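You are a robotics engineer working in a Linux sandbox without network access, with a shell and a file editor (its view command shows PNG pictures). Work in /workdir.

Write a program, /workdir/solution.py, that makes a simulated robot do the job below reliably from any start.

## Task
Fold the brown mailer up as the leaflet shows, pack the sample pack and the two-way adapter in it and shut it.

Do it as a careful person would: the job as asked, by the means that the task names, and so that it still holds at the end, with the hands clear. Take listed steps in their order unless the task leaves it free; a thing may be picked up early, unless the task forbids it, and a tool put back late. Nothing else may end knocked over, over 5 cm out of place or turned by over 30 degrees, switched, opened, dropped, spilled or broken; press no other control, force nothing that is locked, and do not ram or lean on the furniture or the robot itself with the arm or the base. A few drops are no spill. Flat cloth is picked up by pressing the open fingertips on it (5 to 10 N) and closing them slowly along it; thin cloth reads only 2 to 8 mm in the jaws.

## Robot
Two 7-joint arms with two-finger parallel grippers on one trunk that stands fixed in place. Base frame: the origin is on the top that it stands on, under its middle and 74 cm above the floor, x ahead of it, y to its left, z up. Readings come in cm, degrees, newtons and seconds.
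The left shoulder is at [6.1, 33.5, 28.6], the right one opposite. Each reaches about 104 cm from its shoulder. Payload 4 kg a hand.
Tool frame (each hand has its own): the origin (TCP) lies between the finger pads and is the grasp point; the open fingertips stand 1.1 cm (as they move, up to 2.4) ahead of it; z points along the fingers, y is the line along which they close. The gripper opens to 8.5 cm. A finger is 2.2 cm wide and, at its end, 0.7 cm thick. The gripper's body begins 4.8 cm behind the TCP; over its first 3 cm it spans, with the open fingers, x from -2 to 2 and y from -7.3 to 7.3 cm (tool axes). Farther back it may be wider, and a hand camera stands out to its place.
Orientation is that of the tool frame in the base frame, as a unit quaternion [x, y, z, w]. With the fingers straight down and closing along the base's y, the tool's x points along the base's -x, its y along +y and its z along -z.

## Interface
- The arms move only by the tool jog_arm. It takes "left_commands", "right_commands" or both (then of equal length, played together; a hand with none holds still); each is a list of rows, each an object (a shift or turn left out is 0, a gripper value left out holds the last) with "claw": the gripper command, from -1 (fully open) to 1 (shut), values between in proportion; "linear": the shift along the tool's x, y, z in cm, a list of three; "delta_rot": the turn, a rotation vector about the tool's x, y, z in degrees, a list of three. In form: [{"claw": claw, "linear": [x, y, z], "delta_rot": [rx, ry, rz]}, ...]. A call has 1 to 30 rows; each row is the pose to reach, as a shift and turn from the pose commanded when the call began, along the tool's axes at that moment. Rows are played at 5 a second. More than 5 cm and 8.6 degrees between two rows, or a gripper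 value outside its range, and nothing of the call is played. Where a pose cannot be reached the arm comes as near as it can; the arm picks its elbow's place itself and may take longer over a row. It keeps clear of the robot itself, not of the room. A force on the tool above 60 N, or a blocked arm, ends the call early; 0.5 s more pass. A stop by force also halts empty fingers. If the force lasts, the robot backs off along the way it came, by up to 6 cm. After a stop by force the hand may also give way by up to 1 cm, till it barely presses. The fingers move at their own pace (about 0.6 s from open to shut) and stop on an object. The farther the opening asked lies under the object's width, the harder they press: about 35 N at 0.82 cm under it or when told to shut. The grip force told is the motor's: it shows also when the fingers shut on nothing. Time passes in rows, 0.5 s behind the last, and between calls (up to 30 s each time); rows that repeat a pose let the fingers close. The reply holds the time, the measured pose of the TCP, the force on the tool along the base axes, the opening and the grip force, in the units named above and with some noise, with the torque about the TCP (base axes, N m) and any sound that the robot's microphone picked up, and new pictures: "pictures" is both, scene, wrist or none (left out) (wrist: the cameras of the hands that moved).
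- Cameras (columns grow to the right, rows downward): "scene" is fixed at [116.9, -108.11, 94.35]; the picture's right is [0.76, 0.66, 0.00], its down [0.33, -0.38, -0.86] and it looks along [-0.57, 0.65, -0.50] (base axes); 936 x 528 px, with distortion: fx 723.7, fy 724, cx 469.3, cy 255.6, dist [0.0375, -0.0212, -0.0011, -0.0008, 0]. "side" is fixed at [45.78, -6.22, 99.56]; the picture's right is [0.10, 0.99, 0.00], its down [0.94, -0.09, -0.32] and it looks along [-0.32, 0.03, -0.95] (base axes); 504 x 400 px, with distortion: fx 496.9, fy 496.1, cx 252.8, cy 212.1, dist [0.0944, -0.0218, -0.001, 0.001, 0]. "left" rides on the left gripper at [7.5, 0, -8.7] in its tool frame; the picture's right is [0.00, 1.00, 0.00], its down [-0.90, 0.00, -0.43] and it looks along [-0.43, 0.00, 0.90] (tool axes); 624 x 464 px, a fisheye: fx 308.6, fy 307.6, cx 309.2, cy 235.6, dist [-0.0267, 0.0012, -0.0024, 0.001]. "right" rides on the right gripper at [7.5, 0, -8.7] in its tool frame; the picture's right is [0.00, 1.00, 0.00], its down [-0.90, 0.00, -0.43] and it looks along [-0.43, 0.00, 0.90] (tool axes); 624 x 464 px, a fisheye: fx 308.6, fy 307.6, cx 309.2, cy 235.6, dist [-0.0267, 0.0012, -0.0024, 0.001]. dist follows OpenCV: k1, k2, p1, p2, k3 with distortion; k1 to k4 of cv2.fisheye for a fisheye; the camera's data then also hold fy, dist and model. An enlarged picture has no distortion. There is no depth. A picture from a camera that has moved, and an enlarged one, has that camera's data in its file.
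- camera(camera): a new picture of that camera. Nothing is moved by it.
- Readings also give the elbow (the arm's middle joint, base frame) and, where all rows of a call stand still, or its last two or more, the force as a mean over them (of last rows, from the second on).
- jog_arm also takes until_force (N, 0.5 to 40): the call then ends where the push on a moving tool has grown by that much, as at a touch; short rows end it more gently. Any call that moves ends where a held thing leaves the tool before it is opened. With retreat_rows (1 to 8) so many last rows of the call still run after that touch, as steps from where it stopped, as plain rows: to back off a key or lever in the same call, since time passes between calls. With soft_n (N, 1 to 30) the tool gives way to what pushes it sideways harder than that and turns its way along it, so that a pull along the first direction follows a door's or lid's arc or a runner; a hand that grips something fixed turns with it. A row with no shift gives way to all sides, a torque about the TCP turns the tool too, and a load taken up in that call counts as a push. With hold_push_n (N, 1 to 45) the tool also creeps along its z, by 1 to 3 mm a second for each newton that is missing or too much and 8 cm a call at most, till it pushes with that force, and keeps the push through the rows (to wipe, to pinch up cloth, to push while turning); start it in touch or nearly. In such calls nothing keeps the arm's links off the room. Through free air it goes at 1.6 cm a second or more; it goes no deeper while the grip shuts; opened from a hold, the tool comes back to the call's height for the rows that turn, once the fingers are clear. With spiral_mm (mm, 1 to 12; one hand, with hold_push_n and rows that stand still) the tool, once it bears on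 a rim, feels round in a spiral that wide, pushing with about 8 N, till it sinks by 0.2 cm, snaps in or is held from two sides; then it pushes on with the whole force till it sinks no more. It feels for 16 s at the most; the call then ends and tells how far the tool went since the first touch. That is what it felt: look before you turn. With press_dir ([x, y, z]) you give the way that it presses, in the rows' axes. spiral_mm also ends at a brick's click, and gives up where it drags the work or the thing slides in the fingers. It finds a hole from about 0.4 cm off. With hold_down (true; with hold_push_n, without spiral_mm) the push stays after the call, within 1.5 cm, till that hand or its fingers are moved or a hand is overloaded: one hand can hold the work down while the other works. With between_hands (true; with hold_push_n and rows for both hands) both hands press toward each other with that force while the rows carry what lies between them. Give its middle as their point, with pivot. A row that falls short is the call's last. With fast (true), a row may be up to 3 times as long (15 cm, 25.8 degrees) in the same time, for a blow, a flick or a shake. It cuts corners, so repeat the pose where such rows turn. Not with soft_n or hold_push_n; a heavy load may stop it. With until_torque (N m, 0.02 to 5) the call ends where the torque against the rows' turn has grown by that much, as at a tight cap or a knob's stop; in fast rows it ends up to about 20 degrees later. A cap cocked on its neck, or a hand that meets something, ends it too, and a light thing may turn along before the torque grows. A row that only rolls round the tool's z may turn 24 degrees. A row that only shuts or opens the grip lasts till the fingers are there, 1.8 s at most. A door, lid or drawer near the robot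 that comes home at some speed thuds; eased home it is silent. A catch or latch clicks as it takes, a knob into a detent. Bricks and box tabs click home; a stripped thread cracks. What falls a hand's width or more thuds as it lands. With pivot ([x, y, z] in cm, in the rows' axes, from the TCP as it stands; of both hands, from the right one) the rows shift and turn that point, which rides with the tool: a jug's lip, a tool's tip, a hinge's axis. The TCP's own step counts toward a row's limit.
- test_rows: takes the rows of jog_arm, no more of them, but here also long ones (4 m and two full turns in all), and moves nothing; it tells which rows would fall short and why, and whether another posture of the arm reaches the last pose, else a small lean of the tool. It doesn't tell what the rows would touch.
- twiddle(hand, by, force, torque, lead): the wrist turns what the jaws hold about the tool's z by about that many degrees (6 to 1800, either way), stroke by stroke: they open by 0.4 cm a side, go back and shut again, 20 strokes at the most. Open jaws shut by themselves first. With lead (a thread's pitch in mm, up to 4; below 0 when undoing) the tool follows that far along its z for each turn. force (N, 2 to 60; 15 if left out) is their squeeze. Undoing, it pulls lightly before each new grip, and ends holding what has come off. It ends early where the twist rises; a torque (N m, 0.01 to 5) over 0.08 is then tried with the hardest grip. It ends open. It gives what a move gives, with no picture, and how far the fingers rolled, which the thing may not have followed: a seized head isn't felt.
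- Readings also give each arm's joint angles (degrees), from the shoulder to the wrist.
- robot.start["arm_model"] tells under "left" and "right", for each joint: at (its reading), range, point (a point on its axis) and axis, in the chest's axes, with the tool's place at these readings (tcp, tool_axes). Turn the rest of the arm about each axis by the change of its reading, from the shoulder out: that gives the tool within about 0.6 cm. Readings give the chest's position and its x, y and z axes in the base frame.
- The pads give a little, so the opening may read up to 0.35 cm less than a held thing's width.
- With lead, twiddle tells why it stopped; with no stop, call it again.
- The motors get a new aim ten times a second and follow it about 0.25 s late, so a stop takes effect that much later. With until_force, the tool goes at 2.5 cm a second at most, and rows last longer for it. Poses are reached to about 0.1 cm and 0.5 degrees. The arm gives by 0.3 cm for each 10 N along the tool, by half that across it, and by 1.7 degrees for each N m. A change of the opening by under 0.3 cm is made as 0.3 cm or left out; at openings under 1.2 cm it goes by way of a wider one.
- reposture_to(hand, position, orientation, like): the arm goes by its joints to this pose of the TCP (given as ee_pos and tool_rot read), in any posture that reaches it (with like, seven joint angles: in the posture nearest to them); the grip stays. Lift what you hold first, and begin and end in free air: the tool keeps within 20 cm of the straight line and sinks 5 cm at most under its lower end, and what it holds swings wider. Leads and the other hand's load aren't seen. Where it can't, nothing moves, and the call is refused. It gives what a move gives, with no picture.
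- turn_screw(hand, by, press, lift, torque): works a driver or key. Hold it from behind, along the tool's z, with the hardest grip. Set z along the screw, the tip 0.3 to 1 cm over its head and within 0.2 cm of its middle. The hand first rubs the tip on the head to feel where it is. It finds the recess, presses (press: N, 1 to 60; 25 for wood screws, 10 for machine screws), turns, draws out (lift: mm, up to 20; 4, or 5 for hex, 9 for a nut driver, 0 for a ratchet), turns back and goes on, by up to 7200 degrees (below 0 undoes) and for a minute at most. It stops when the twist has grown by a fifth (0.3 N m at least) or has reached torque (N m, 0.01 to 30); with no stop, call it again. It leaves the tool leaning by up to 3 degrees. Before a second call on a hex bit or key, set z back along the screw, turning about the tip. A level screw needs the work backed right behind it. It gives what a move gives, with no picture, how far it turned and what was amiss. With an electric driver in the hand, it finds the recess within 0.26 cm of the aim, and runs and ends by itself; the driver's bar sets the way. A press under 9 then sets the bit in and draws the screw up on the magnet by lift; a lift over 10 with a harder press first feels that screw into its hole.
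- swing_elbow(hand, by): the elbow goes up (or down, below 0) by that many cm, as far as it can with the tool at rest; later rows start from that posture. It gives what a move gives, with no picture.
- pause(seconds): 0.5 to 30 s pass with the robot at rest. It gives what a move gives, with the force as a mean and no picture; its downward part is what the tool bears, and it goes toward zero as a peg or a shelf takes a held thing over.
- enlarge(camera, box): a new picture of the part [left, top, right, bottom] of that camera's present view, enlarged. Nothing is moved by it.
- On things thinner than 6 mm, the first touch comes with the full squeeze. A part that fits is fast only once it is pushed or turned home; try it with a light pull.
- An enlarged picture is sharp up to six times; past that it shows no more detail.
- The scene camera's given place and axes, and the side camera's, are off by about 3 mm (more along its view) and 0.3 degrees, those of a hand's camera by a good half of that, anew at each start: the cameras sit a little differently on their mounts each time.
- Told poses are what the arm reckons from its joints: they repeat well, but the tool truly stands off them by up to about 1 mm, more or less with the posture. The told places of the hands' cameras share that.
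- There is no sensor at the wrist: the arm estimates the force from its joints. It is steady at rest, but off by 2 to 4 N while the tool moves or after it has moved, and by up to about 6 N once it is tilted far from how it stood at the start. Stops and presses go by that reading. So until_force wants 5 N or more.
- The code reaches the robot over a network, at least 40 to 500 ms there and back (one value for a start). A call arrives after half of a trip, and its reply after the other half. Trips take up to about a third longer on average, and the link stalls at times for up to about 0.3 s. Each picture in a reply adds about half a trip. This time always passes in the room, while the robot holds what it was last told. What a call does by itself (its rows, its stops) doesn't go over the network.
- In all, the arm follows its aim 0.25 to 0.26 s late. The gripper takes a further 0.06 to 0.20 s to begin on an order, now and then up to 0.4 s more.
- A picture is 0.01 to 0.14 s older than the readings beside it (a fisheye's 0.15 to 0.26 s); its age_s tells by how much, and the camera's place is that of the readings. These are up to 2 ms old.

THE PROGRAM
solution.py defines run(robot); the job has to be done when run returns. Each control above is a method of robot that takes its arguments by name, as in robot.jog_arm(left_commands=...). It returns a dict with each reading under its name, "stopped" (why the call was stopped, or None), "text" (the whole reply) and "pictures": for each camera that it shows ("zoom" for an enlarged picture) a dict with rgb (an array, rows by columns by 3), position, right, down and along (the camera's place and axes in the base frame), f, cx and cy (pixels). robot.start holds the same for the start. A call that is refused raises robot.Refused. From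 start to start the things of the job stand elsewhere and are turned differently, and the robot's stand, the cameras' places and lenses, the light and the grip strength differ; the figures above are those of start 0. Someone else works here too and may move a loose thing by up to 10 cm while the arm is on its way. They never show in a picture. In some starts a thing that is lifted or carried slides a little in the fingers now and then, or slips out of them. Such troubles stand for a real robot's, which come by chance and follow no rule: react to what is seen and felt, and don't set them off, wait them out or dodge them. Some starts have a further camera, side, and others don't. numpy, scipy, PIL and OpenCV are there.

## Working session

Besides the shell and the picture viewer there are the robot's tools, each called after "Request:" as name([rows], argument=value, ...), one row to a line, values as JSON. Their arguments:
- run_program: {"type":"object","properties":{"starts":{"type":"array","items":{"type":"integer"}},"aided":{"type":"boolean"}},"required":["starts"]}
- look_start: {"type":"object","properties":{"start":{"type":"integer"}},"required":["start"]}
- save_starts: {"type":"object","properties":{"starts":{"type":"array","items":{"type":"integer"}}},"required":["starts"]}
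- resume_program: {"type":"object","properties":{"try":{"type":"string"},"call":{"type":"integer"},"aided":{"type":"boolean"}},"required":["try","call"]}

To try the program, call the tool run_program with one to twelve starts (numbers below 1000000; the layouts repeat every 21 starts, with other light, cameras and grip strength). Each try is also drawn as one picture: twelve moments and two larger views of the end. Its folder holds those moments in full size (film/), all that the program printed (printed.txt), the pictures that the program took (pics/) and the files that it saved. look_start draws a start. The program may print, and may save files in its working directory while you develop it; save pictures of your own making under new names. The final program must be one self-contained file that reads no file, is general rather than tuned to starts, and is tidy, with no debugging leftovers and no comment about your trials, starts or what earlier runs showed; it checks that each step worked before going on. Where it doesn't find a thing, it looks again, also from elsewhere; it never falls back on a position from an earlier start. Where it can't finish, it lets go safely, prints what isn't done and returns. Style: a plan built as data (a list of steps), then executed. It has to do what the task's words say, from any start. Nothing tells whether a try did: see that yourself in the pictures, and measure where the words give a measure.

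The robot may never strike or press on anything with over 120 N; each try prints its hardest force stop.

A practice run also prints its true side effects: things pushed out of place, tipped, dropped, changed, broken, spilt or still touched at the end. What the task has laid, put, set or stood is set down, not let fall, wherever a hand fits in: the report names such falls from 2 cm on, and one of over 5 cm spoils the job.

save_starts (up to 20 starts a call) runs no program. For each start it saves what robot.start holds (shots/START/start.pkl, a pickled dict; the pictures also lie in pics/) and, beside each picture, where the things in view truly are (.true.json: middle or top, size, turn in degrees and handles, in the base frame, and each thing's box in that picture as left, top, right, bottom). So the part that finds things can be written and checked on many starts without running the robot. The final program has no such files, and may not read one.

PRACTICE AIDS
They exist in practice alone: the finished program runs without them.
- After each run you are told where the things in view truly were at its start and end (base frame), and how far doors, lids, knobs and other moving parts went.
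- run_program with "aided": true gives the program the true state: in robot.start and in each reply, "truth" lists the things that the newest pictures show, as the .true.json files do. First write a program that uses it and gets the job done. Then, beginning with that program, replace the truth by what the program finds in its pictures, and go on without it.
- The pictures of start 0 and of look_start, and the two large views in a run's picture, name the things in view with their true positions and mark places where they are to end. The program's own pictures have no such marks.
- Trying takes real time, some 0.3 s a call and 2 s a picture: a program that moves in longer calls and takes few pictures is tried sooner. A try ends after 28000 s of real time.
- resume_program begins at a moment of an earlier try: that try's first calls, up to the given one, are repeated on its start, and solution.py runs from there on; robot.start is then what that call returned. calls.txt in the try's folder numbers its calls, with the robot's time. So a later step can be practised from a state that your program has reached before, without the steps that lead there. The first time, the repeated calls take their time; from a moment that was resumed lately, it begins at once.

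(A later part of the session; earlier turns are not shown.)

Request:
run_program(starts=[5004,5012,5013,5014,5015,5016,5017,5018,5019,5020,5023,5025])

```text
start 5004: the program ran to its end; ended at 614 s after 516 calls; force stops 0; side effects: none; picture: runs/086_start5004/film.png
truly, at the start (base frame, cm): brown mailer middle [15.5, 6.4, 0.2], turned 88.0 degrees; sample pack middle [1.2, -20.9, 1.0], turned -21.0 degrees; brown mailer inside top [15.1, 6.4, 0.3], turned 88.0 degrees; two-way adapter middle [22.2, 32.4, 1.0], turned -163.0 degrees; brown mailer front wall middle [24.5, 6.0, 0.2], turned to 0.0 degrees (shut 90.0, open 0.0); brown mailer left front ear middle [23.9, -5.6, 0.2], turned to -0.0 degrees (shut 90.0, open 0.0); brown mailer right front ear middle [24.8, 17.6, 0.2], turned to -0.0 degrees (shut 90.0, open 0.0); brown mailer left outer wall middle [15.0, -6.1, 0.2], turned to -0.0 degrees (shut 90.0, open 0.0); brown mailer left wall top middle [14.8, -9.6, 0.2], turned to 0.0 degrees (shut 90.0, open 0.0); brown mailer right outer wall middle [16.0, 18.9, 0.2], turned to -0.0 degrees (shut 90.0, open 0.0); brown mailer left inner wall middle [14.7, -13.0, 0.2], turned to 0.0 degrees (shut 90.0, open 0.0); brown mailer right wall top middle [16.1, 22.3, 0.2], turned to 0.0 degrees (shut 90.0, open 0.0); brown mailer back wall middle [6.4, 6.7, 0.2], turned to -0.0 degrees (shut 90.0, open 0.0); brown mailer right inner wall middle [16.2, 25.8, 0.2], turned to 0.0 degrees (shut 90.0, open 0.0); brown mailer left back ear middle [6.1, -4.9, 0.2], turned to 0.0 degrees (shut 90.0, open 0.0); brown mailer right back ear middle [7.0, 18.3, 0.2], turned to 0.0 degrees (shut 90.0, open 0.0)
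truly, at the end (base frame, cm): brown mailer middle [25.4, -0.2, 0.2], turned 91.0 degrees; sample pack middle [25.8, -3.3, 1.3], turned -177.0 degrees; brown mailer inside top [25.0, -0.2, 0.3], turned 91.0 degrees; two-way adapter middle [25.1, 3.3, 1.3], turned 179.0 degrees; brown mailer right wall top middle [25.4, 8.9, 6.4], turned to 93.3 degrees (shut 90.0, open 0.0); brown mailer left wall top middle [25.5, -9.2, 6.4], turned to 93.8 degrees (shut 90.0, open 0.0); brown mailer right front ear middle [28.6, 8.9, 3.2], turned to 89.5 degrees (shut 90.0, open 0.0); brown mailer left front ear middle [28.8, -9.1, 3.2], turned to 89.5 degrees (shut 90.0, open 0.0); brown mailer right lid wing middle [25.2, 8.1, 4.1], turned to 89.0 degrees (shut 90.0, open 0.0); brown mailer left lid wing middle [25.4, -8.4, 4.1], turned to 87.9 degrees (shut 90.0, open 0.0); brown mailer right outer wall middle [25.4, 9.2, 3.3], turned to 89.6 degrees (shut 90.0, open 0.0); brown mailer left outer wall middle [25.5, -9.5, 3.3], turned to 89.6 degrees (shut 90.0, open 0.0); brown mailer right inner wall middle [25.4, 8.5, 3.3], turned to 86.0 degrees (shut 90.0, open 0.0); brown mailer left inner wall middle [25.5, -8.9, 3.3], turned to 86.6 degrees (shut 90.0, open 0.0); brown mailer right back ear middle [22.1, 8.8, 3.2], turned to 89.5 degrees (shut 90.0, open 0.0); brown mailer left back ear middle [22.2, -9.2, 3.2], turned to 89.5 degrees (shut 90.0, open 0.0)
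truly, parts that move: brown mailer front wall turns from 90 (shut) to 0 (open) degrees: 0 at the start, 0 to 155.3 on the way, 89.7 at the end; brown mailer left front ear turns from 90 (shut) to 0 (open) degrees: -0 at the start, -59.1 to 144.9 on the way, 89.5 at the end; brown mailer right front ear turns from 90 (shut) to 0 (open) degrees: -0 at the start, -59.1 to 152.9 on the way, 89.5 at the end; brown mailer left outer wall turns from 90 (shut) to 0 (open) degrees: -0 at the start, -0 to 90.4 on the way, 89.6 at the end; brown mailer left wall top turns from 90 (shut) to 0 (open) degrees: 0 at the start, 0 to 98.2 on the way, 93.8 at the end; brown mailer right outer wall turns from 90 (shut) to 0 (open) degrees: -0 at the start, -0 to 90.4 on the way, 89.6 at the end; brown mailer left inner wall turns from 90 (shut) to 0 (open) degrees: 0 at the start, 0 to 114.9 on the way, 86.6 at the end; brown mailer right wall top turns from 90 (shut) to 0 (open) degrees: 0 at the start, 0 to 98.4 on the way, 93.3 at the end
The mailer is folded, packed and shut.

start 5012: the program ran to its end; ended at 805 s after 552 calls; force stops 0; side effects: none; picture: runs/086_start5012/film.png
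truly, at the start (base frame, cm): brown mailer middle [20.8, -4.5, 0.2], turned 120.0 degrees; sample pack middle [28.3, -33.3, 1.0], turned -31.0 degrees; brown mailer inside top [20.4, -4.7, 0.3], turned 120.0 degrees; two-way adapter middle [6.8, 22.9, 1.0], turned -138.0 degrees; brown mailer front wall middle [28.6, 0.0, 0.2], turned to 0.0 degrees (shut 90.0, open 0.0); brown mailer right front ear middle [22.8, 10.0, 0.2], turned to -0.0 degrees (shut 90.0, open 0.0); brown mailer left inner wall middle [30.3, -21.3, 0.2], turned to 0.0 degrees (shut 90.0, open 0.0); brown mailer left front ear middle [34.3, -10.2, 0.2], turned to -0.0 degrees (shut 90.0, open 0.0); brown mailer left wall top middle [28.6, -18.4, 0.2], turned to 0.0 degrees (shut 90.0, open 0.0); brown mailer right outer wall middle [14.6, 6.4, 0.2], turned to -0.0 degrees (shut 90.0, open 0.0); brown mailer right wall top middle [12.9, 9.4, 0.2], turned to 0.0 degrees (shut 90.0, open 0.0); brown mailer left outer wall middle [26.9, -15.3, 0.2], turned to -0.0 degrees (shut 90.0, open 0.0); brown mailer right inner wall middle [11.2, 12.4, 0.2], turned to 0.0 degrees (shut 90.0, open 0.0); brown mailer back wall middle [12.9, -8.9, 0.2], turned to -0.0 degrees (shut 90.0, open 0.0); brown mailer left back ear middle [18.7, -19.0, 0.2], turned to 0.0 degrees (shut 90.0, open 0.0); brown mailer right back ear middle [7.3, 1.2, 0.2], turned to 0.0 degrees (shut 90.0, open 0.0)
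truly, at the end (base frame, cm): brown mailer middle [28.9, 0.0, 0.2], turned 90.0 degrees; sample pack middle [29.3, -3.1, 1.3], turned 1.0 degrees; brown mailer inside top [28.5, 0.0, 0.3], turned 90.0 degrees; two-way adapter middle [28.7, 3.7, 1.3], turned 179.0 degrees; brown mailer right wall top middle [28.9, 9.0, 6.4], turned to 92.6 degrees (shut 90.0, open 0.0); brown mailer left wall top middle [29.0, -9.0, 6.4], turned to 93.7 degrees (shut 90.0, open 0.0); brown mailer left front ear middle [32.3, -9.0, 3.2], turned to 89.5 degrees (shut 90.0, open 0.0); brown mailer right front ear middle [32.1, 9.1, 3.2], turned to 89.5 degrees (shut 90.0, open 0.0); brown mailer left lid wing middle [28.8, -8.3, 4.0], turned to 87.9 degrees (shut 90.0, open 0.0); brown mailer right lid wing middle [28.7, 8.3, 4.0], turned to 89.0 degrees (shut 90.0, open 0.0); brown mailer left outer wall middle [29.0, -9.3, 3.3], turned to 89.6 degrees (shut 90.0, open 0.0); brown mailer right outer wall middle [28.9, 9.4, 3.3], turned to 89.6 degrees (shut 90.0, open 0.0); brown mailer left inner wall middle [29.0, -8.7, 3.3], turned to 86.7 degrees (shut 90.0, open 0.0); brown mailer right inner wall middle [28.9, 8.7, 3.3], turned to 86.7 degrees (shut 90.0, open 0.0); brown mailer left back ear middle [25.7, -9.0, 3.2], turned to 89.5 degrees (shut 90.0, open 0.0); brown mailer right back ear middle [25.6, 9.0, 3.2], turned to 89.5 degrees (shut 90.0, open 0.0)
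truly, parts that move: brown mailer front wall turns from 90 (shut) to 0 (open) degrees: 0 at the start, 0 to 151 on the way, 90 at the end; brown mailer right front ear turns from 90 (shut) to 0 (open) degrees: -0 at the start, -43.8 to 147.8 on the way, 89.5 at the end; brown mailer left inner wall turns from 90 (shut) to 0 (open) degrees: 0 at the start, 0 to 111.1 on the way, 86.7 at the end; brown mailer left front ear turns from 90 (shut) to 0 (open) degrees: -0 at the start, -43.8 to 146.9 on the way, 89.5 at the end; brown mailer left wall top turns from 90 (shut) to 0 (open) degrees: 0 at the start, 0 to 98 on the way, 93.7 at the end; brown mailer right outer wall turns from 90 (shut) to 0 (open) degrees: -0 at the start, -0 to 90.4 on the way, 89.6 at the end; brown mailer right wall top turns from 90 (shut) to 0 (open) degrees: 0 at the start, 0 to 98.4 on the way, 92.6 at the end; brown mailer left outer wall turns from 90 (shut) to 0 (open) degrees: -0 at the start, -0 to 90.5 on the way, 89.6 at the end
Trouble with 'lay the adapter within reach': the adapter has moved.
The mailer is folded, packed and shut.

start 5013: the program ran to its end; ended at 728 s after 554 calls; force stops 0; side effects: none; picture: runs/086_start5013/film.png
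truly, at the start (base frame, cm): brown mailer middle [16.7, -12.4, 0.2], turned 65.0 degrees; sample pack middle [21.0, -39.9, 1.0], turned 133.0 degrees; brown mailer inside top [16.4, -12.3, 0.3], turned 65.0 degrees; two-way adapter middle [0.3, 23.7, 1.0], turned 88.0 degrees; brown mailer right front ear middle [29.7, -5.6, 0.2], turned to -0.0 degrees (shut 90.0, open 0.0); brown mailer right inner wall middle [24.9, 5.2, 0.2], turned to 0.0 degrees (shut 90.0, open 0.0); brown mailer right wall top middle [23.4, 2.1, 0.2], turned to 0.0 degrees (shut 90.0, open 0.0); brown mailer right outer wall middle [22.0, -1.1, 0.2], turned to -0.0 degrees (shut 90.0, open 0.0); brown mailer front wall middle [24.9, -16.2, 0.2], turned to 0.0 degrees (shut 90.0, open 0.0); brown mailer right back ear middle [13.5, 1.9, 0.2], turned to 0.0 degrees (shut 90.0, open 0.0); brown mailer back wall middle [8.5, -8.6, 0.2], turned to -0.0 degrees (shut 90.0, open 0.0); brown mailer left front ear middle [20.0, -26.7, 0.2], turned to -0.0 degrees (shut 90.0, open 0.0); brown mailer right lid wing middle [4.8, 4.7, 0.2], turned to 0.0 degrees (shut 90.0, open 0.0); brown mailer left outer wall middle [11.5, -23.8, 0.2], turned to -0.0 degrees (shut 90.0, open 0.0); brown mailer lid middle [0.4, -4.9, 0.2], turned to -0.0 degrees (shut 90.0, open 0.0); brown mailer left wall top middle [10.0, -26.9, 0.2], turned to 0.0 degrees (shut 90.0, open 0.0)
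truly, at the end (base frame, cm): brown mailer middle [25.3, 0.0, 0.2], turned 91.0 degrees; sample pack middle [25.7, -3.1, 1.3], turned -177.0 degrees; brown mailer inside top [24.9, 0.0, 0.3], turned 91.0 degrees; two-way adapter middle [25.8, 3.5, 1.3], turned 0.0 degrees; brown mailer left wall top middle [25.5, -9.0, 6.4], turned to 93.2 degrees (shut 90.0, open 0.0); brown mailer right wall top middle [25.2, 9.0, 6.4], turned to 93.8 degrees (shut 90.0, open 0.0); brown mailer left front ear middle [28.7, -9.0, 3.2], turned to 89.5 degrees (shut 90.0, open 0.0); brown mailer right front ear middle [28.5, 9.1, 3.2], turned to 89.5 degrees (shut 90.0, open 0.0); brown mailer right lid wing middle [25.1, 8.3, 4.1], turned to 88.1 degrees (shut 90.0, open 0.0); brown mailer left lid wing middle [25.3, -8.2, 4.1], turned to 89.0 degrees (shut 90.0, open 0.0); brown mailer left outer wall middle [25.5, -9.3, 3.3], turned to 89.6 degrees (shut 90.0, open 0.0); brown mailer right outer wall middle [25.2, 9.4, 3.3], turned to 89.6 degrees (shut 90.0, open 0.0); brown mailer left inner wall middle [25.4, -8.6, 3.3], turned to 86.1 degrees (shut 90.0, open 0.0); brown mailer right inner wall middle [25.2, 8.7, 3.3], turned to 86.5 degrees (shut 90.0, open 0.0); brown mailer right back ear middle [21.9, 9.0, 3.2], turned to 89.5 degrees (shut 90.0, open 0.0); brown mailer left back ear middle [22.2, -9.0, 3.2], turned to 89.5 degrees (shut 90.0, open 0.0)
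truly, parts that move: brown mailer right front ear turns from 90 (shut) to 0 (open) degrees: -0 at the start, -28.3 to 148 on the way, 89.5 at the end; brown mailer right inner wall turns from 90 (shut) to 0 (open) degrees: 0 at the start, 0 to 111.3 on the way, 86.5 at the end; brown mailer right wall top turns from 90 (shut) to 0 (open) degrees: 0 at the start, 0 to 97.1 on the way, 93.8 at the end; brown mailer right outer wall turns from 90 (shut) to 0 (open) degrees: -0 at the start, -0 to 90.5 on the way, 89.6 at the end; brown mailer front wall turns from 90 (shut) to 0 (open) degrees: 0 at the start, 0 to 147.2 on the way, 89.8 at the end; brown mailer right back ear turns from 90 (shut) to 0 (open) degrees: 0 at the start, 0 to 145.9 on the way, 89.5 at the end; brown mailer back wall turns from 90 (shut) to 0 (open) degrees: -0 at the start, -0.1 to 91.3 on the way, 89.7 at the end; brown mailer left front ear turns from 90 (shut) to 0 (open) degrees: -0 at the start, -28.3 to 147 on the way, 89.5 at the end
Trouble with 'lay the adapter within reach': an arm fell short.
The mailer is folded, packed and shut.

start 5014: the program ran to its end; ended at 579 s after 500 calls; force stops 0; side effects: none; picture: runs/086_start5014/film.png
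truly, at the start (base frame, cm): brown mailer middle [17.5, -1.7, 0.2], turned 128.0 degrees; sample pack middle [18.3, -30.3, 1.0], turned 105.0 degrees; brown mailer inside top [17.2, -2.0, 0.3], turned 128.0 degrees; two-way adapter middle [24.1, 29.3, 1.0], turned -161.0 degrees; brown mailer left inner wall middle [29.6, -16.9, 0.2], turned to 0.0 degrees (shut 90.0, open 0.0); brown mailer left wall top middle [27.4, -14.2, 0.2], turned to 0.0 degrees (shut 90.0, open 0.0); brown mailer left front ear middle [31.7, -5.3, 0.2], turned to -0.0 degrees (shut 90.0, open 0.0); brown mailer left outer wall middle [25.3, -11.5, 0.2], turned to -0.0 degrees (shut 90.0, open 0.0); brown mailer front wall middle [24.6, 3.9, 0.2], turned to 0.0 degrees (shut 90.0, open 0.0); brown mailer left back ear middle [17.7, -16.3, 0.2], turned to 0.0 degrees (shut 90.0, open 0.0); brown mailer right front ear middle [17.3, 12.9, 0.2], turned to -0.0 degrees (shut 90.0, open 0.0)
truly, at the end (base frame, cm): brown mailer middle [28.6, -0.3, 0.2], turned 91.0 degrees; sample pack middle [28.8, -3.4, 1.3], turned -178.0 degrees; brown mailer inside top [28.2, -0.3, 0.3], turned 91.0 degrees; two-way adapter middle [28.1, 3.2, 1.3], turned -180.0 degrees; brown mailer right wall top middle [28.5, 8.7, 6.4], turned to 94.0 degrees (shut 90.0, open 0.0); brown mailer left wall top middle [28.8, -9.3, 6.4], turned to 93.7 degrees (shut 90.0, open 0.0); brown mailer right front ear middle [31.8, 8.8, 3.2], turned to 89.5 degrees (shut 90.0, open 0.0); brown mailer left front ear middle [32.1, -9.3, 3.2], turned to 89.5 degrees (shut 90.0, open 0.0); brown mailer right lid wing middle [28.4, 7.9, 4.1], turned to 89.0 degrees (shut 90.0, open 0.0); brown mailer left lid wing middle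 [28.6, -8.6, 4.1], turned to 87.9 degrees (shut 90.0, open 0.0); brown mailer right outer wall middle [28.5, 9.0, 3.3], turned to 89.6 degrees (shut 90.0, open 0.0); brown mailer left outer wall middle [28.8, -9.7, 3.3], turned to 89.6 degrees (shut 90.0, open 0.0); brown mailer right inner wall middle [28.5, 8.3, 3.3], turned to 85.4 degrees (shut 90.0, open 0.0); brown mailer left inner wall middle [28.8, -9.0, 3.3], turned to 86.7 degrees (shut 90.0, open 0.0); brown mailer right back ear middle [25.2, 8.6, 3.2], turned to 89.5 degrees (shut 90.0, open 0.0); brown mailer left back ear middle [25.5, -9.4, 3.2], turned to 89.5 degrees (shut 90.0, open 0.0)
truly, parts that move: brown mailer left inner wall turns from 90 (shut) to 0 (open) degrees: 0 at the start, 0 to 114.9 on the way, 86.7 at the end; brown mailer left wall top turns from 90 (shut) to 0 (open) degrees: 0 at the start, 0 to 97.3 on the way, 93.7 at the end; brown mailer left front ear turns from 90 (shut) to 0 (open) degrees: -0 at the start, -49.8 to 144.7 on the way, 89.5 at the end; brown mailer left outer wall turns from 90 (shut) to 0 (open) degrees: -0 at the start, -0 to 90.5 on the way, 89.6 at the end; brown mailer front wall turns from 90 (shut) to 0 (open) degrees: 0 at the start, 0 to 152.6 on the way, 89.7 at the end; brown mailer left back ear turns from 90 (shut) to 0 (open) degrees: 0 at the start, 0 to 144.3 on the way, 89.5 at the end; brown mailer right front ear turns from 90 (shut) to 0 (open) degrees: -0 at the start, -49.8 to 145.6 on the way, 89.5 at the end; brown mailer left lid wing turns from 90 (shut) to 0 (open) degrees: 0 at the start, 0 to 98.5 on the way, 87.9 at the end
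The mailer is folded, packed and shut.

start 5015: the program ran to its end; ended at 683 s after 506 calls; force stops 0; side effects: none; picture: runs/086_start5015/film.png
truly, at the start (base frame, cm): brown mailer middle [18.4, -5.2, 0.2], turned 123.0 degrees; sample pack middle [26.8, -31.6, 1.0], turned -20.0 degrees; brown mailer inside top [18.0, -5.4, 0.3], turned 123.0 degrees; two-way adapter middle [26.2, 23.5, 1.0], turned -91.0 degrees; brown mailer left inner wall middle [28.8, -21.5, 0.2], turned to 0.0 degrees (shut 90.0, open 0.0); brown mailer left wall top middle [27.0, -18.6, 0.2], turned to 0.0 degrees (shut 90.0, open 0.0); brown mailer left front ear middle [32.1, -10.1, 0.2], turned to -0.0 degrees (shut 90.0, open 0.0); brown mailer left outer wall middle [25.1, -15.7, 0.2], turned to -0.0 degrees (shut 90.0, open 0.0); brown mailer front wall middle [26.0, -0.3, 0.2], turned to 0.0 degrees (shut 90.0, open 0.0); brown mailer left back ear middle [17.1, -19.7, 0.2], turned to 0.0 degrees (shut 90.0, open 0.0); brown mailer right front ear middle [19.6, 9.4, 0.2], turned to -0.0 degrees (shut 90.0, open 0.0)
truly, at the end (base frame, cm): brown mailer middle [29.2, 0.2, 0.2], turned 90.0 degrees; sample pack middle [29.5, -3.0, 1.3], turned 1.0 degrees; brown mailer inside top [28.8, 0.2, 0.3], turned 90.0 degrees; two-way adapter middle [30.4, 3.9, 1.3], turned -1.0 degrees; brown mailer right wall top middle [29.2, 9.2, 6.4], turned to 93.0 degrees (shut 90.0, open 0.0); brown mailer left wall top middle [29.2, -8.9, 6.4], turned to 93.8 degrees (shut 90.0, open 0.0); brown mailer right front ear middle [32.4, 9.2, 3.2], turned to 89.5 degrees (shut 90.0, open 0.0); brown mailer left front ear middle [32.5, -8.8, 3.2], turned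 to 89.5 degrees (shut 90.0, open 0.0); brown mailer right lid wing middle [29.0, 8.4, 4.1], turned to 89.0 degrees (shut 90.0, open 0.0); brown mailer left lid wing middle [29.1, -8.1, 4.1], turned to 87.9 degrees (shut 90.0, open 0.0); brown mailer right outer wall middle [29.2, 9.5, 3.3], turned to 89.6 degrees (shut 90.0, open 0.0); brown mailer left outer wall middle [29.2, -9.2, 3.3], turned to 89.6 degrees (shut 90.0, open 0.0); brown mailer right inner wall middle [29.2, 8.8, 3.3], turned to 86.4 degrees (shut 90.0, open 0.0); brown mailer left inner wall middle [29.2, -8.5, 3.3], turned to 86.6 degrees (shut 90.0, open 0.0); brown mailer right back ear middle [25.9, 9.2, 3.2], turned to 89.5 degrees (shut 90.0, open 0.0); brown mailer left back ear middle [25.9, -8.9, 3.2], turned to 89.5 degrees (shut 90.0, open 0.0)
truly, parts that move: brown mailer left inner wall turns from 90 (shut) to 0 (open) degrees: 0 at the start, 0 to 112.3 on the way, 86.6 at the end; brown mailer left wall top turns from 90 (shut) to 0 (open) degrees: 0 at the start, 0 to 98.1 on the way, 93.8 at the end; brown mailer left front ear turns from 90 (shut) to 0 (open) degrees: -0 at the start, -49 to 146.1 on the way, 89.5 at the end; brown mailer left outer wall turns from 90 (shut) to 0 (open) degrees: -0 at the start, -0 to 90.5 on the way, 89.6 at the end; brown mailer front wall turns from 90 (shut) to 0 (open) degrees: 0 at the start, 0 to 152.3 on the way, 90 at the end; brown mailer left back ear turns from 90 (shut) to 0 (open) degrees: 0 at the start, 0 to 146.1 on the way, 89.5 at the end; brown mailer right front ear turns from 90 (shut) to 0 (open) degrees: -0 at the start, -49 to 148.6 on the way, 89.5 at the end; brown mailer left lid wing turns from 90 (shut) to 0 (open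) degrees: 0 at the start, -0.2 to 97.7 on the way, 87.9 at the end
The mailer is folded, packed and shut.

start 5016: the program ran to its end; ended at 756 s after 601 calls; force stops 0; side effects: none; picture: runs/086_start5016/film.png
truly, at the start (base frame, cm): brown mailer middle [13.9, 12.7, 0.2], turned 106.0 degrees; sample pack middle [9.3, -15.4, 1.0], turned 31.0 degrees; brown mailer inside top [13.6, 12.6, 0.3], turned 106.0 degrees; two-way adapter middle [-0.8, 46.9, 1.0], turned -67.0 degrees; brown mailer left front ear middle [25.7, 3.9, 0.2], turned to -0.0 degrees (shut 90.0, open 0.0); brown mailer left wall top middle [18.2, -2.7, 0.2], turned to 0.0 degrees (shut 90.0, open 0.0); brown mailer front wall middle [22.6, 15.1, 0.2], turned to 0.0 degrees (shut 90.0, open 0.0); brown mailer left inner wall middle [19.2, -6.0, 0.2], turned to 0.0 degrees (shut 90.0, open 0.0); brown mailer left outer wall middle [17.3, 0.6, 0.2], turned to -0.0 degrees (shut 90.0, open 0.0); brown mailer left back ear middle [8.5, -0.9, 0.2], turned to 0.0 degrees (shut 90.0, open 0.0); brown mailer right front ear middle [19.4, 26.3, 0.2], turned to -0.0 degrees (shut 90.0, open 0.0); brown mailer back wall middle [5.2, 10.2, 0.2], turned to -0.0 degrees (shut 90.0, open 0.0)
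truly, at the end (base frame, cm): brown mailer middle [20.5, -0.1, 0.2], turned 90.0 degrees; sample pack middle [20.8, -3.4, 1.3], turned 2.0 degrees; brown mailer inside top [20.1, -0.1, 0.3], turned 90.0 degrees; two-way adapter middle [20.0, 3.5, 1.3], turned 178.0 degrees; brown mailer left wall top middle [20.5, -9.2, 6.4], turned to 93.8 degrees (shut 90.0, open 0.0); brown mailer right wall top middle [20.5, 8.9, 6.4], turned to 93.2 degrees (shut 90.0, open 0.0); brown mailer left front ear middle [23.8, -9.2, 3.2], turned to 89.5 degrees (shut 90.0, open 0.0); brown mailer right front ear middle [23.8, 8.9, 3.2], turned to 89.5 degrees (shut 90.0, open 0.0); brown mailer left lid wing middle [20.3, -8.4, 4.0], turned to 88.0 degrees (shut 90.0, open 0.0); brown mailer right lid wing middle [20.3, 8.1, 4.0], turned to 89.0 degrees (shut 90.0, open 0.0); brown mailer left outer wall middle [20.5, -9.5, 3.3], turned to 89.6 degrees (shut 90.0, open 0.0); brown mailer right outer wall middle [20.5, 9.2, 3.3], turned to 89.6 degrees (shut 90.0, open 0.0); brown mailer left inner wall middle [20.5, -8.8, 3.3], turned to 86.5 degrees (shut 90.0, open 0.0); brown mailer right inner wall middle [20.5, 8.5, 3.3], turned to 86.2 degrees (shut 90.0, open 0.0); brown mailer left back ear middle [17.2, -9.2, 3.2], turned to 89.5 degrees (shut 90.0, open 0.0); brown mailer right back ear middle [17.2, 8.9, 3.2], turned to 89.5 degrees (shut 90.0, open 0.0)
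truly, parts that move: brown mailer left front ear turns from 90 (shut) to 0 (open) degrees: -0 at the start, -27.9 to 145.7 on the way, 89.5 at the end; brown mailer left wall top turns from 90 (shut) to 0 (open) degrees: 0 at the start, 0 to 94.9 on the way, 93.8 at the end; brown mailer front wall turns from 90 (shut) to 0 (open) degrees: 0 at the start, 0 to 146.9 on the way, 89.7 at the end; brown mailer left inner wall turns from 90 (shut) to 0 (open) degrees: 0 at the start, 0 to 105.5 on the way, 86.5 at the end; brown mailer left outer wall turns from 90 (shut) to 0 (open) degrees: -0 at the start, -0 to 90.4 on the way, 89.6 at the end; brown mailer left back ear turns from 90 (shut) to 0 (open) degrees: 0 at the start, 0 to 145.2 on the way, 89.5 at the end; brown mailer right front ear turns from 90 (shut) to 0 (open) degrees: -0 at the start, -27.9 to 147.2 on the way, 89.5 at the end; brown mailer back wall turns from 90 (shut) to 0 (open) degrees: -0 at the start, -0.1 to 91.3 on the way, 89.6 at the end
The mailer is folded, packed and shut.

start 5017: the program ran to its end; ended at 669 s after 509 calls; force stops 0; side effects: none; picture: runs/086_start5017/film.png
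truly, at the start (base frame, cm): brown mailer middle [21.0, 13.6, 0.2], turned 124.0 degrees; sample pack middle [21.2, -22.6, 1.0], turned -155.0 degrees; brown mailer inside top [20.7, 13.4, 0.3], turned 124.0 degrees; two-way adapter middle [31.3, 32.3, 1.0], turned 101.0 degrees; brown mailer left inner wall middle [31.8, -2.6, 0.2], turned to 0.0 degrees (shut 90.0, open 0.0); brown mailer left wall top middle [29.9, 0.3, 0.2], turned to 0.0 degrees (shut 90.0, open 0.0); brown mailer left front ear middle [34.9, 8.9, 0.2], turned to -0.0 degrees (shut 90.0, open 0.0); brown mailer left outer wall middle [28.0, 3.2, 0.2], turned to -0.0 degrees (shut 90.0, open 0.0); brown mailer left back ear middle [20.1, -1.0, 0.2], turned to 0.0 degrees (shut 90.0, open 0.0); brown mailer front wall middle [28.5, 18.6, 0.2], turned to 0.0 degrees (shut 90.0, open 0.0); brown mailer back wall middle [13.5, 8.5, 0.2], turned to -0.0 degrees (shut 90.0, open 0.0); brown mailer left lid wing middle [11.9, -5.2, 0.2], turned to 0.0 degrees (shut 90.0, open 0.0); brown mailer lid middle [6.1, 3.6, 0.2], turned to -0.0 degrees (shut 90.0, open 0.0); brown mailer right front ear middle [22.0, 28.2, 0.2], turned to -0.0 degrees (shut 90.0, open 0.0); brown mailer right outer wall middle [14.1, 24.0, 0.2], turned to -0.0 degrees (shut 90.0, open 0.0); brown mailer right back ear middle [7.1, 18.3, 0.2], turned to 0.0 degrees (shut 90.0, open 0.0)
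truly, at the end (base frame, cm): brown mailer middle [29.2, -0.1, 0.2], turned 90.0 degrees; sample pack middle [29.6, -3.2, 1.3], turned -179.0 degrees; brown mailer inside top [28.8, -0.1, 0.3], turned 90.0 degrees; two-way adapter middle [28.9, 3.6, 1.3], turned 179.0 degrees; brown mailer right wall top middle [29.2, 8.9, 6.4], turned to 93.1 degrees (shut 90.0, open 0.0); brown mailer left wall top middle [29.3, -9.1, 6.4], turned to 93.8 degrees (shut 90.0, open 0.0); brown mailer right front ear middle [32.5, 8.9, 3.2], turned to 89.5 degrees (shut 90.0, open 0.0); brown mailer left front ear middle [32.6, -9.1, 3.2], turned to 89.5 degrees (shut 90.0, open 0.0); brown mailer right lid wing middle [29.0, 8.2, 4.0], turned to 89.0 degrees (shut 90.0, open 0.0); brown mailer left lid wing middle [29.1, -8.4, 4.0], turned to 88.1 degrees (shut 90.0, open 0.0); brown mailer right outer wall middle [29.2, 9.3, 3.3], turned to 89.6 degrees (shut 90.0, open 0.0); brown mailer left outer wall middle [29.3, -9.4, 3.3], turned to 89.6 degrees (shut 90.0, open 0.0); brown mailer right inner wall middle [29.2, 8.6, 3.3], turned to 86.2 degrees (shut 90.0, open 0.0); brown mailer left inner wall middle [29.3, -8.8, 3.3], turned to 86.4 degrees (shut 90.0, open 0.0); brown mailer right back ear middle [25.9, 8.9, 3.2], turned to 89.5 degrees (shut 90.0, open 0.0); brown mailer left back ear middle [26.0, -9.1, 3.2], turned to 89.5 degrees (shut 90.0, open 0.0)
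truly, parts that move: brown mailer left inner wall turns from 90 (shut) to 0 (open) degrees: 0 at the start, 0 to 108.8 on the way, 86.4 at the end; brown mailer left wall top turns from 90 (shut) to 0 (open) degrees: 0 at the start, 0 to 95 on the way, 93.8 at the end; brown mailer left front ear turns from 90 (shut) to 0 (open) degrees: -0 at the start, -35.2 to 148.7 on the way, 89.5 at the end; brown mailer left outer wall turns from 90 (shut) to 0 (open) degrees: -0 at the start, -0 to 90.4 on the way, 89.6 at the end; brown mailer left back ear turns from 90 (shut) to 0 (open) degrees: 0 at the start, 0 to 145.7 on the way, 89.5 at the end; brown mailer front wall turns from 90 (shut) to 0 (open) degrees: 0 at the start, 0 to 148.8 on the way, 89.8 at the end; brown mailer back wall turns from 90 (shut) to 0 (open) degrees: -0 at the start, -0 to 91.2 on the way, 89.5 at the end; brown mailer left lid wing turns from 90 (shut) to 0 (open) degrees: 0 at the start, -0.5 to 97.5 on the way, 88.1 at the end
The mailer is folded, packed and shut.

start 5018: the program ran to its end; ended at 563 s after 496 calls; force stops 0; side effects: none; picture: runs/086_start5018/film.png
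truly, at the start (base frame, cm): brown mailer middle [23.4, 14.7, 0.2], turned 68.0 degrees; sample pack middle [11.6, -16.7, 1.0], turned 111.0 degrees; brown mailer inside top [23.0, 14.9, 0.3], turned 68.0 degrees; two-way adapter middle [17.1, 38.8, 1.0], turned 63.0 degrees; brown mailer right inner wall middle [30.6, 32.7, 0.2], turned to 0.0 degrees (shut 90.0, open 0.0); brown mailer front wall middle [31.8, 11.4, 0.2], turned to 0.0 degrees (shut 90.0, open 0.0); brown mailer right front ear middle [36.0, 22.2, 0.2], turned to -0.0 degrees (shut 90.0, open 0.0); brown mailer right wall top middle [29.3, 29.6, 0.2], turned to 0.0 degrees (shut 90.0, open 0.0); brown mailer left front ear middle [27.4, 0.6, 0.2], turned to -0.0 degrees (shut 90.0, open 0.0); brown mailer right outer wall middle [28.0, 26.3, 0.2], turned to -0.0 degrees (shut 90.0, open 0.0); brown mailer right back ear middle [19.4, 28.8, 0.2], turned to 0.0 degrees (shut 90.0, open 0.0); brown mailer left outer wall middle [18.7, 3.1, 0.2], turned to -0.0 degrees (shut 90.0, open 0.0); brown mailer left wall top middle [17.5, -0.1, 0.2], turned to 0.0 degrees (shut 90.0, open 0.0); brown mailer left inner wall middle [16.2, -3.3, 0.2], turned to 0.0 degrees (shut 90.0, open 0.0); brown mailer back wall middle [15.0, 18.1, 0.2], turned to -0.0 degrees (shut 90.0, open 0.0); brown mailer right lid wing middle [10.6, 31.2, 0.2], turned to 0.0 degrees (shut 90.0, open 0.0)
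truly, at the end (base frame, cm): brown mailer middle [28.9, -0.1, 0.2], turned 90.0 degrees; sample pack middle [28.9, -3.3, 1.3], turned 1.0 degrees; two-way adapter middle [29.6, 3.6, 1.3], turned 0.0 degrees; brown mailer left wall top middle [28.9, -9.1, 6.4], turned to 93.6 degrees (shut 90.0, open 0.0); brown mailer right wall top middle [28.9, 8.9, 6.4], turned to 93.2 degrees (shut 90.0, open 0.0); brown mailer left front ear middle [32.2, -9.1, 3.2], turned to 89.5 degrees (shut 90.0, open 0.0); brown mailer left lid wing middle [28.7, -8.4, 4.1], turned to 87.9 degrees (shut 90.0, open 0.0); brown mailer right front ear middle [32.2, 8.9, 3.2], turned to 89.5 degrees (shut 90.0, open 0.0); brown mailer right lid wing middle [28.8, 8.2, 4.0], turned to 89.0 degrees (shut 90.0, open 0.0); brown mailer left outer wall middle [28.9, -9.4, 3.3], turned to 89.6 degrees (shut 90.0, open 0.0); brown mailer right outer wall middle [28.9, 9.3, 3.3], turned to 89.6 degrees (shut 90.0, open 0.0); brown mailer left inner wall middle [28.9, -8.8, 3.3], turned to 86.8 degrees (shut 90.0, open 0.0); brown mailer right inner wall middle [28.9, 8.6, 3.3], turned to 86.2 degrees (shut 90.0, open 0.0); brown mailer left back ear middle [25.6, -9.1, 3.2], turned to 89.5 degrees (shut 90.0, open 0.0); brown mailer right back ear middle [25.6, 8.9, 3.2], turned to 89.5 degrees (shut 90.0, open 0.0); brown mailer lid middle [28.7, -0.1, 6.4], turned to 91.0 degrees (shut 90.0, open 0.0)
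truly, parts that move: brown mailer right inner wall turns from 90 (shut) to 0 (open) degrees: 0 at the start, 0 to 111 on the way, 86.2 at the end; brown mailer front wall turns from 90 (shut) to 0 (open) degrees: 0 at the start, 0 to 153.5 on the way, 89.6 at the end; brown mailer right front ear turns from 90 (shut) to 0 (open) degrees: -0 at the start, -53.2 to 151.5 on the way, 89.5 at the end; brown mailer right wall top turns from 90 (shut) to 0 (open) degrees: 0 at the start, 0 to 98.3 on the way, 93.2 at the end; brown mailer left front ear turns from 90 (shut) to 0 (open) degrees: -0 at the start, -53.2 to 146.1 on the way, 89.5 at the end; brown mailer right outer wall turns from 90 (shut) to 0 (open) degrees: -0 at the start, -0 to 90.4 on the way, 89.6 at the end; brown mailer right back ear turns from 90 (shut) to 0 (open) degrees: 0 at the start, 0 to 146.5 on the way, 89.5 at the end; brown mailer left outer wall turns from 90 (shut) to 0 (open) degrees: -0 at the start, -0 to 90.4 on the way, 89.6 at the end
The mailer is folded, packed and shut.

start 5019: the program ran to its end; ended at 607 s after 474 calls; force stops 0; side effects: none; picture: runs/086_start5019/film.png
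truly, at the start (base frame, cm): brown mailer middle [19.3, -5.1, 0.2], turned 114.0 degrees; sample pack middle [17.2, -33.7, 1.0], turned 30.0 degrees; brown mailer inside top [18.9, -5.2, 0.3], turned 114.0 degrees; two-way adapter middle [22.1, 26.2, 1.0], turned -167.0 degrees; brown mailer left inner wall middle [27.1, -22.9, 0.2], turned to 0.0 degrees (shut 90.0, open 0.0); brown mailer left front ear middle [32.1, -12.1, 0.2], turned to -0.0 degrees (shut 90.0, open 0.0); brown mailer left wall top middle [25.7, -19.7, 0.2], turned to 0.0 degrees (shut 90.0, open 0.0); brown mailer front wall middle [27.6, -1.5, 0.2], turned to 0.0 degrees (shut 90.0, open 0.0); brown mailer left outer wall middle [24.3, -16.5, 0.2], turned to -0.0 degrees (shut 90.0, open 0.0); brown mailer right front ear middle [22.8, 9.1, 0.2], turned to -0.0 degrees (shut 90.0, open 0.0); brown mailer left back ear middle [15.8, -19.3, 0.2], turned to 0.0 degrees (shut 90.0, open 0.0); brown mailer right outer wall middle [14.3, 6.4, 0.2], turned to -0.0 degrees (shut 90.0, open 0.0); brown mailer right wall top middle [12.9, 9.6, 0.2], turned to 0.0 degrees (shut 90.0, open 0.0); brown mailer right inner wall middle [11.5, 12.7, 0.2], turned to 0.0 degrees (shut 90.0, open 0.0)
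truly, at the end (base frame, cm): brown mailer middle [29.1, 0.0, 0.2], turned 90.0 degrees; sample pack middle [29.8, -3.2, 1.3], turned 3.0 degrees; brown mailer inside top [28.7, 0.0, 0.3], turned 90.0 degrees; two-way adapter middle [29.1, 3.6, 1.3], turned 178.0 degrees; brown mailer left wall top middle [29.1, -9.1, 6.4], turned to 93.7 degrees (shut 90.0, open 0.0); brown mailer right wall top middle [29.1, 9.0, 6.4], turned to 92.9 degrees (shut 90.0, open 0.0); brown mailer right front ear middle [32.4, 9.0, 3.2], turned to 89.5 degrees (shut 90.0, open 0.0); brown mailer left front ear middle [32.4, -9.0, 3.2], turned to 89.5 degrees (shut 90.0, open 0.0); brown mailer left lid wing middle [29.0, -8.3, 4.1], turned to 87.9 degrees (shut 90.0, open 0.0); brown mailer right lid wing middle [29.0, 8.2, 4.1], turned to 89.0 degrees (shut 90.0, open 0.0); brown mailer right outer wall middle [29.1, 9.3, 3.3], turned to 89.6 degrees (shut 90.0, open 0.0); brown mailer left outer wall middle [29.1, -9.4, 3.3], turned to 89.6 degrees (shut 90.0, open 0.0); brown mailer left inner wall middle [29.1, -8.7, 3.3], turned to 86.7 degrees (shut 90.0, open 0.0); brown mailer right inner wall middle [29.1, 8.6, 3.3], turned to 86.4 degrees (shut 90.0, open 0.0); brown mailer left back ear middle [25.8, -9.0, 3.2], turned to 89.5 degrees (shut 90.0, open 0.0); brown mailer right back ear middle [25.8, 9.0, 3.2], turned to 89.5 degrees (shut 90.0, open 0.0)
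truly, parts that move: brown mailer left inner wall turns from 90 (shut) to 0 (open) degrees: 0 at the start, 0 to 110.5 on the way, 86.7 at the end; brown mailer left front ear turns from 90 (shut) to 0 (open) degrees: -0 at the start, -56 to 149.1 on the way, 89.5 at the end; brown mailer left wall top turns from 90 (shut) to 0 (open) degrees: 0 at the start, 0 to 98.4 on the way, 93.7 at the end; brown mailer front wall turns from 90 (shut) to 0 (open) degrees: 0 at the start, 0 to 154.3 on the way, 89.9 at the end; brown mailer left outer wall turns from 90 (shut) to 0 (open) degrees: -0 at the start, -0 to 90.4 on the way, 89.6 at the end; brown mailer right front ear turns from 90 (shut) to 0 (open) degrees: -0 at the start, -56 to 148.5 on the way, 89.5 at the end; brown mailer left back ear turns from 90 (shut) to 0 (open) degrees: 0 at the start, 0 to 147 on the way, 89.5 at the end; brown mailer right outer wall turns from 90 (shut) to 0 (open) degrees: -0 at the start, -0 to 90.4 on the way, 89.6 at the end
The mailer is folded, packed and shut.

start 5020: the program ran to its end; ended at 578 s after 500 calls; force stops 0; side effects: none; picture: runs/086_start5020/film.png
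truly, at the start (base frame, cm): brown mailer middle [23.4, 5.0, 0.2], turned 103.0 degrees; sample pack middle [2.4, -20.2, 1.0], turned -86.0 degrees; brown mailer inside top [23.0, 4.9, 0.3], turned 103.0 degrees; two-way adapter middle [16.7, 35.3, 1.0], turned 62.0 degrees; brown mailer left front ear middle [34.8, -4.3, 0.2], turned to -0.0 degrees (shut 90.0, open 0.0); brown mailer front wall middle [32.2, 7.0, 0.2], turned to 0.0 degrees (shut 90.0, open 0.0); brown mailer left outer wall middle [26.3, -7.2, 0.2], turned to -0.0 degrees (shut 90.0, open 0.0); brown mailer left wall top middle [27.1, -10.6, 0.2], turned to 0.0 degrees (shut 90.0, open 0.0); brown mailer left inner wall middle [27.9, -13.9, 0.2], turned to 0.0 degrees (shut 90.0, open 0.0); brown mailer right front ear middle [29.5, 18.3, 0.2], turned to -0.0 degrees (shut 90.0, open 0.0); brown mailer left back ear middle [17.4, -8.4, 0.2], turned to 0.0 degrees (shut 90.0, open 0.0); brown mailer back wall middle [14.6, 2.9, 0.2], turned to -0.0 degrees (shut 90.0, open 0.0); brown mailer right outer wall middle [20.6, 17.1, 0.2], turned to -0.0 degrees (shut 90.0, open 0.0); brown mailer right wall top middle [19.8, 20.5, 0.2], turned to 0.0 degrees (shut 90.0, open 0.0); brown mailer right inner wall middle [19.0, 23.8, 0.2], turned to 0.0 degrees (shut 90.0, open 0.0)
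truly, at the end (base frame, cm): brown mailer middle [28.9, -0.2, 0.2], turned 91.0 degrees; sample pack middle [29.2, -3.3, 1.3], turned 1.0 degrees; brown mailer inside top [28.5, -0.2, 0.3], turned 91.0 degrees; two-way adapter middle [29.9, 3.3, 1.3], turned -1.0 degrees; brown mailer left wall top middle [29.0, -9.2, 6.4], turned to 93.8 degrees (shut 90.0, open 0.0); brown mailer right wall top middle [28.8, 8.8, 6.4], turned to 93.0 degrees (shut 90.0, open 0.0); brown mailer left front ear middle [32.3, -9.2, 3.2], turned to 89.5 degrees (shut 90.0, open 0.0); brown mailer right front ear middle [32.1, 8.8, 3.2], turned to 89.5 degrees (shut 90.0, open 0.0); brown mailer left lid wing middle [28.9, -8.5, 4.1], turned to 88.0 degrees (shut 90.0, open 0.0); brown mailer right lid wing middle [28.7, 8.0, 4.1], turned to 89.0 degrees (shut 90.0, open 0.0); brown mailer left outer wall middle [29.0, -9.6, 3.3], turned to 89.6 degrees (shut 90.0, open 0.0); brown mailer right outer wall middle [28.8, 9.1, 3.3], turned to 89.6 degrees (shut 90.0, open 0.0); brown mailer left inner wall middle [29.0, -8.9, 3.3], turned to 86.6 degrees (shut 90.0, open 0.0); brown mailer right inner wall middle [28.8, 8.4, 3.3], turned to 86.4 degrees (shut 90.0, open 0.0); brown mailer left back ear middle [25.7, -9.3, 3.2], turned to 89.5 degrees (shut 90.0, open 0.0); brown mailer right back ear middle [25.5, 8.7, 3.2], turned to 89.5 degrees (shut 90.0, open 0.0)
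truly, parts that move: brown mailer left front ear turns from 90 (shut) to 0 (open) degrees: -0 at the start, -55.6 to 152.6 on the way, 89.5 at the end; brown mailer front wall turns from 90 (shut) to 0 (open) degrees: 0 at the start, 0 to 154.2 on the way, 90.1 at the end; brown mailer left outer wall turns from 90 (shut) to 0 (open) degrees: -0 at the start, -0 to 90.4 on the way, 89.6 at the end; brown mailer left wall top turns from 90 (shut) to 0 (open) degrees: 0 at the start, 0 to 98.5 on the way, 93.8 at the end; brown mailer left inner wall turns from 90 (shut) to 0 (open) degrees: 0 at the start, 0 to 107.1 on the way, 86.6 at the end; brown mailer right front ear turns from 90 (shut) to 0 (open) degrees: -0 at the start, -55.6 to 147.4 on the way, 89.5 at the end; brown mailer left back ear turns from 90 (shut) to 0 (open) degrees: 0 at the start, 0 to 146.5 on the way, 89.5 at the end; brown mailer back wall turns from 90 (shut) to 0 (open) degrees: -0 at the start, -0 to 91.2 on the way, 89.8 at the end
The mailer is folded, packed and shut.

start 5023: the program ran to its end; ended at 639 s after 508 calls; force stops 0; side effects: none; picture: runs/086_start5023/film.png
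truly, at the start (base frame, cm): brown mailer middle [30.2, 6.9, 0.2], turned 79.0 degrees; sample pack middle [3.9, -17.0, 1.0], turned -143.0 degrees; brown mailer inside top [29.8, 7.0, 0.3], turned 79.0 degrees; two-way adapter middle [26.9, 44.1, 1.0], turned -84.0 degrees; brown mailer front wall middle [39.0, 5.2, 0.2], turned to 0.0 degrees (shut 90.0, open 0.0); brown mailer left front ear middle [36.7, -6.2, 0.2], turned to -0.0 degrees (shut 90.0, open 0.0); brown mailer left outer wall middle [27.8, -5.4, 0.2], turned to -0.0 degrees (shut 90.0, open 0.0); brown mailer right front ear middle [41.1, 16.6, 0.2], turned to -0.0 degrees (shut 90.0, open 0.0); brown mailer left wall top middle [27.2, -8.8, 0.2], turned to 0.0 degrees (shut 90.0, open 0.0); brown mailer back wall middle [21.2, 8.6, 0.2], turned to -0.0 degrees (shut 90.0, open 0.0); brown mailer right outer wall middle [32.5, 19.2, 0.2], turned to -0.0 degrees (shut 90.0, open 0.0); brown mailer left inner wall middle [26.5, -12.2, 0.2], turned to 0.0 degrees (shut 90.0, open 0.0); brown mailer left back ear middle [19.2, -2.9, 0.2], turned to 0.0 degrees (shut 90.0, open 0.0); brown mailer right wall top middle [33.1, 22.6, 0.2], turned to 0.0 degrees (shut 90.0, open 0.0); brown mailer right inner wall middle [33.8, 26.0, 0.2], turned to 0.0 degrees (shut 90.0, open 0.0); brown mailer right back ear middle [23.6, 20.0, 0.2], turned to 0.0 degrees (shut 90.0, open 0.0)
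truly, at the end (base frame, cm): brown mailer middle [29.1, -0.1, 0.2], turned 91.0 degrees; sample pack middle [29.4, -3.2, 1.3], turned -178.0 degrees; brown mailer inside top [28.7, -0.1, 0.3], turned 91.0 degrees; two-way adapter middle [28.5, 3.6, 1.3], turned -179.0 degrees; brown mailer right wall top middle [28.8, 8.9, 6.4], turned to 92.7 degrees (shut 90.0, open 0.0); brown mailer left wall top middle [29.3, -9.1, 6.4], turned to 93.6 degrees (shut 90.0, open 0.0); brown mailer right front ear middle [32.2, 9.0, 3.2], turned to 89.5 degrees (shut 90.0, open 0.0); brown mailer left front ear middle [32.6, -9.0, 3.2], turned to 89.5 degrees (shut 90.0, open 0.0); brown mailer right lid wing middle [28.7, 8.2, 4.0], turned to 89.0 degrees (shut 90.0, open 0.0); brown mailer left lid wing middle [29.1, -8.4, 4.0], turned to 87.9 degrees (shut 90.0, open 0.0); brown mailer right outer wall middle [28.8, 9.3, 3.3], turned to 89.6 degrees (shut 90.0, open 0.0); brown mailer left outer wall middle [29.3, -9.4, 3.3], turned to 89.6 degrees (shut 90.0, open 0.0); brown mailer right inner wall middle [28.8, 8.6, 3.3], turned to 86.6 degrees (shut 90.0, open 0.0); brown mailer left inner wall middle [29.3, -8.8, 3.3], turned to 86.8 degrees (shut 90.0, open 0.0); brown mailer right back ear middle [25.6, 8.9, 3.2], turned to 89.5 degrees (shut 90.0, open 0.0); brown mailer left back ear middle [26.0, -9.2, 3.2], turned to 89.5 degrees (shut 90.0, open 0.0)
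truly, parts that move: brown mailer front wall turns from 90 (shut) to 0 (open) degrees: 0 at the start, 0 to 151.2 on the way, 89.2 at the end; brown mailer left front ear turns from 90 (shut) to 0 (open) degrees: -0 at the start, -44.7 to 148.9 on the way, 89.5 at the end; brown mailer left outer wall turns from 90 (shut) to 0 (open) degrees: -0 at the start, -0 to 90.4 on the way, 89.6 at the end; brown mailer right front ear turns from 90 (shut) to 0 (open) degrees: -0 at the start, -44.7 to 154.3 on the way, 89.5 at the end; brown mailer left wall top turns from 90 (shut) to 0 (open) degrees: 0 at the start, 0 to 98.3 on the way, 93.6 at the end; brown mailer back wall turns from 90 (shut) to 0 (open) degrees: -0 at the start, -0 to 91.2 on the way, 89.9 at the end; brown mailer right outer wall turns from 90 (shut) to 0 (open) degrees: -0 at the start, -0 to 90.4 on the way, 89.6 at the end; brown mailer left inner wall turns from 90 (shut) to 0 (open) degrees: 0 at the start, 0 to 111.9 on the way, 86.8 at the end
The mailer is folded, packed and shut.

start 5025: the program ran to its end; ended at 621 s after 514 calls; force stops 0; side effects: none; picture: runs/086_start5025/film.png
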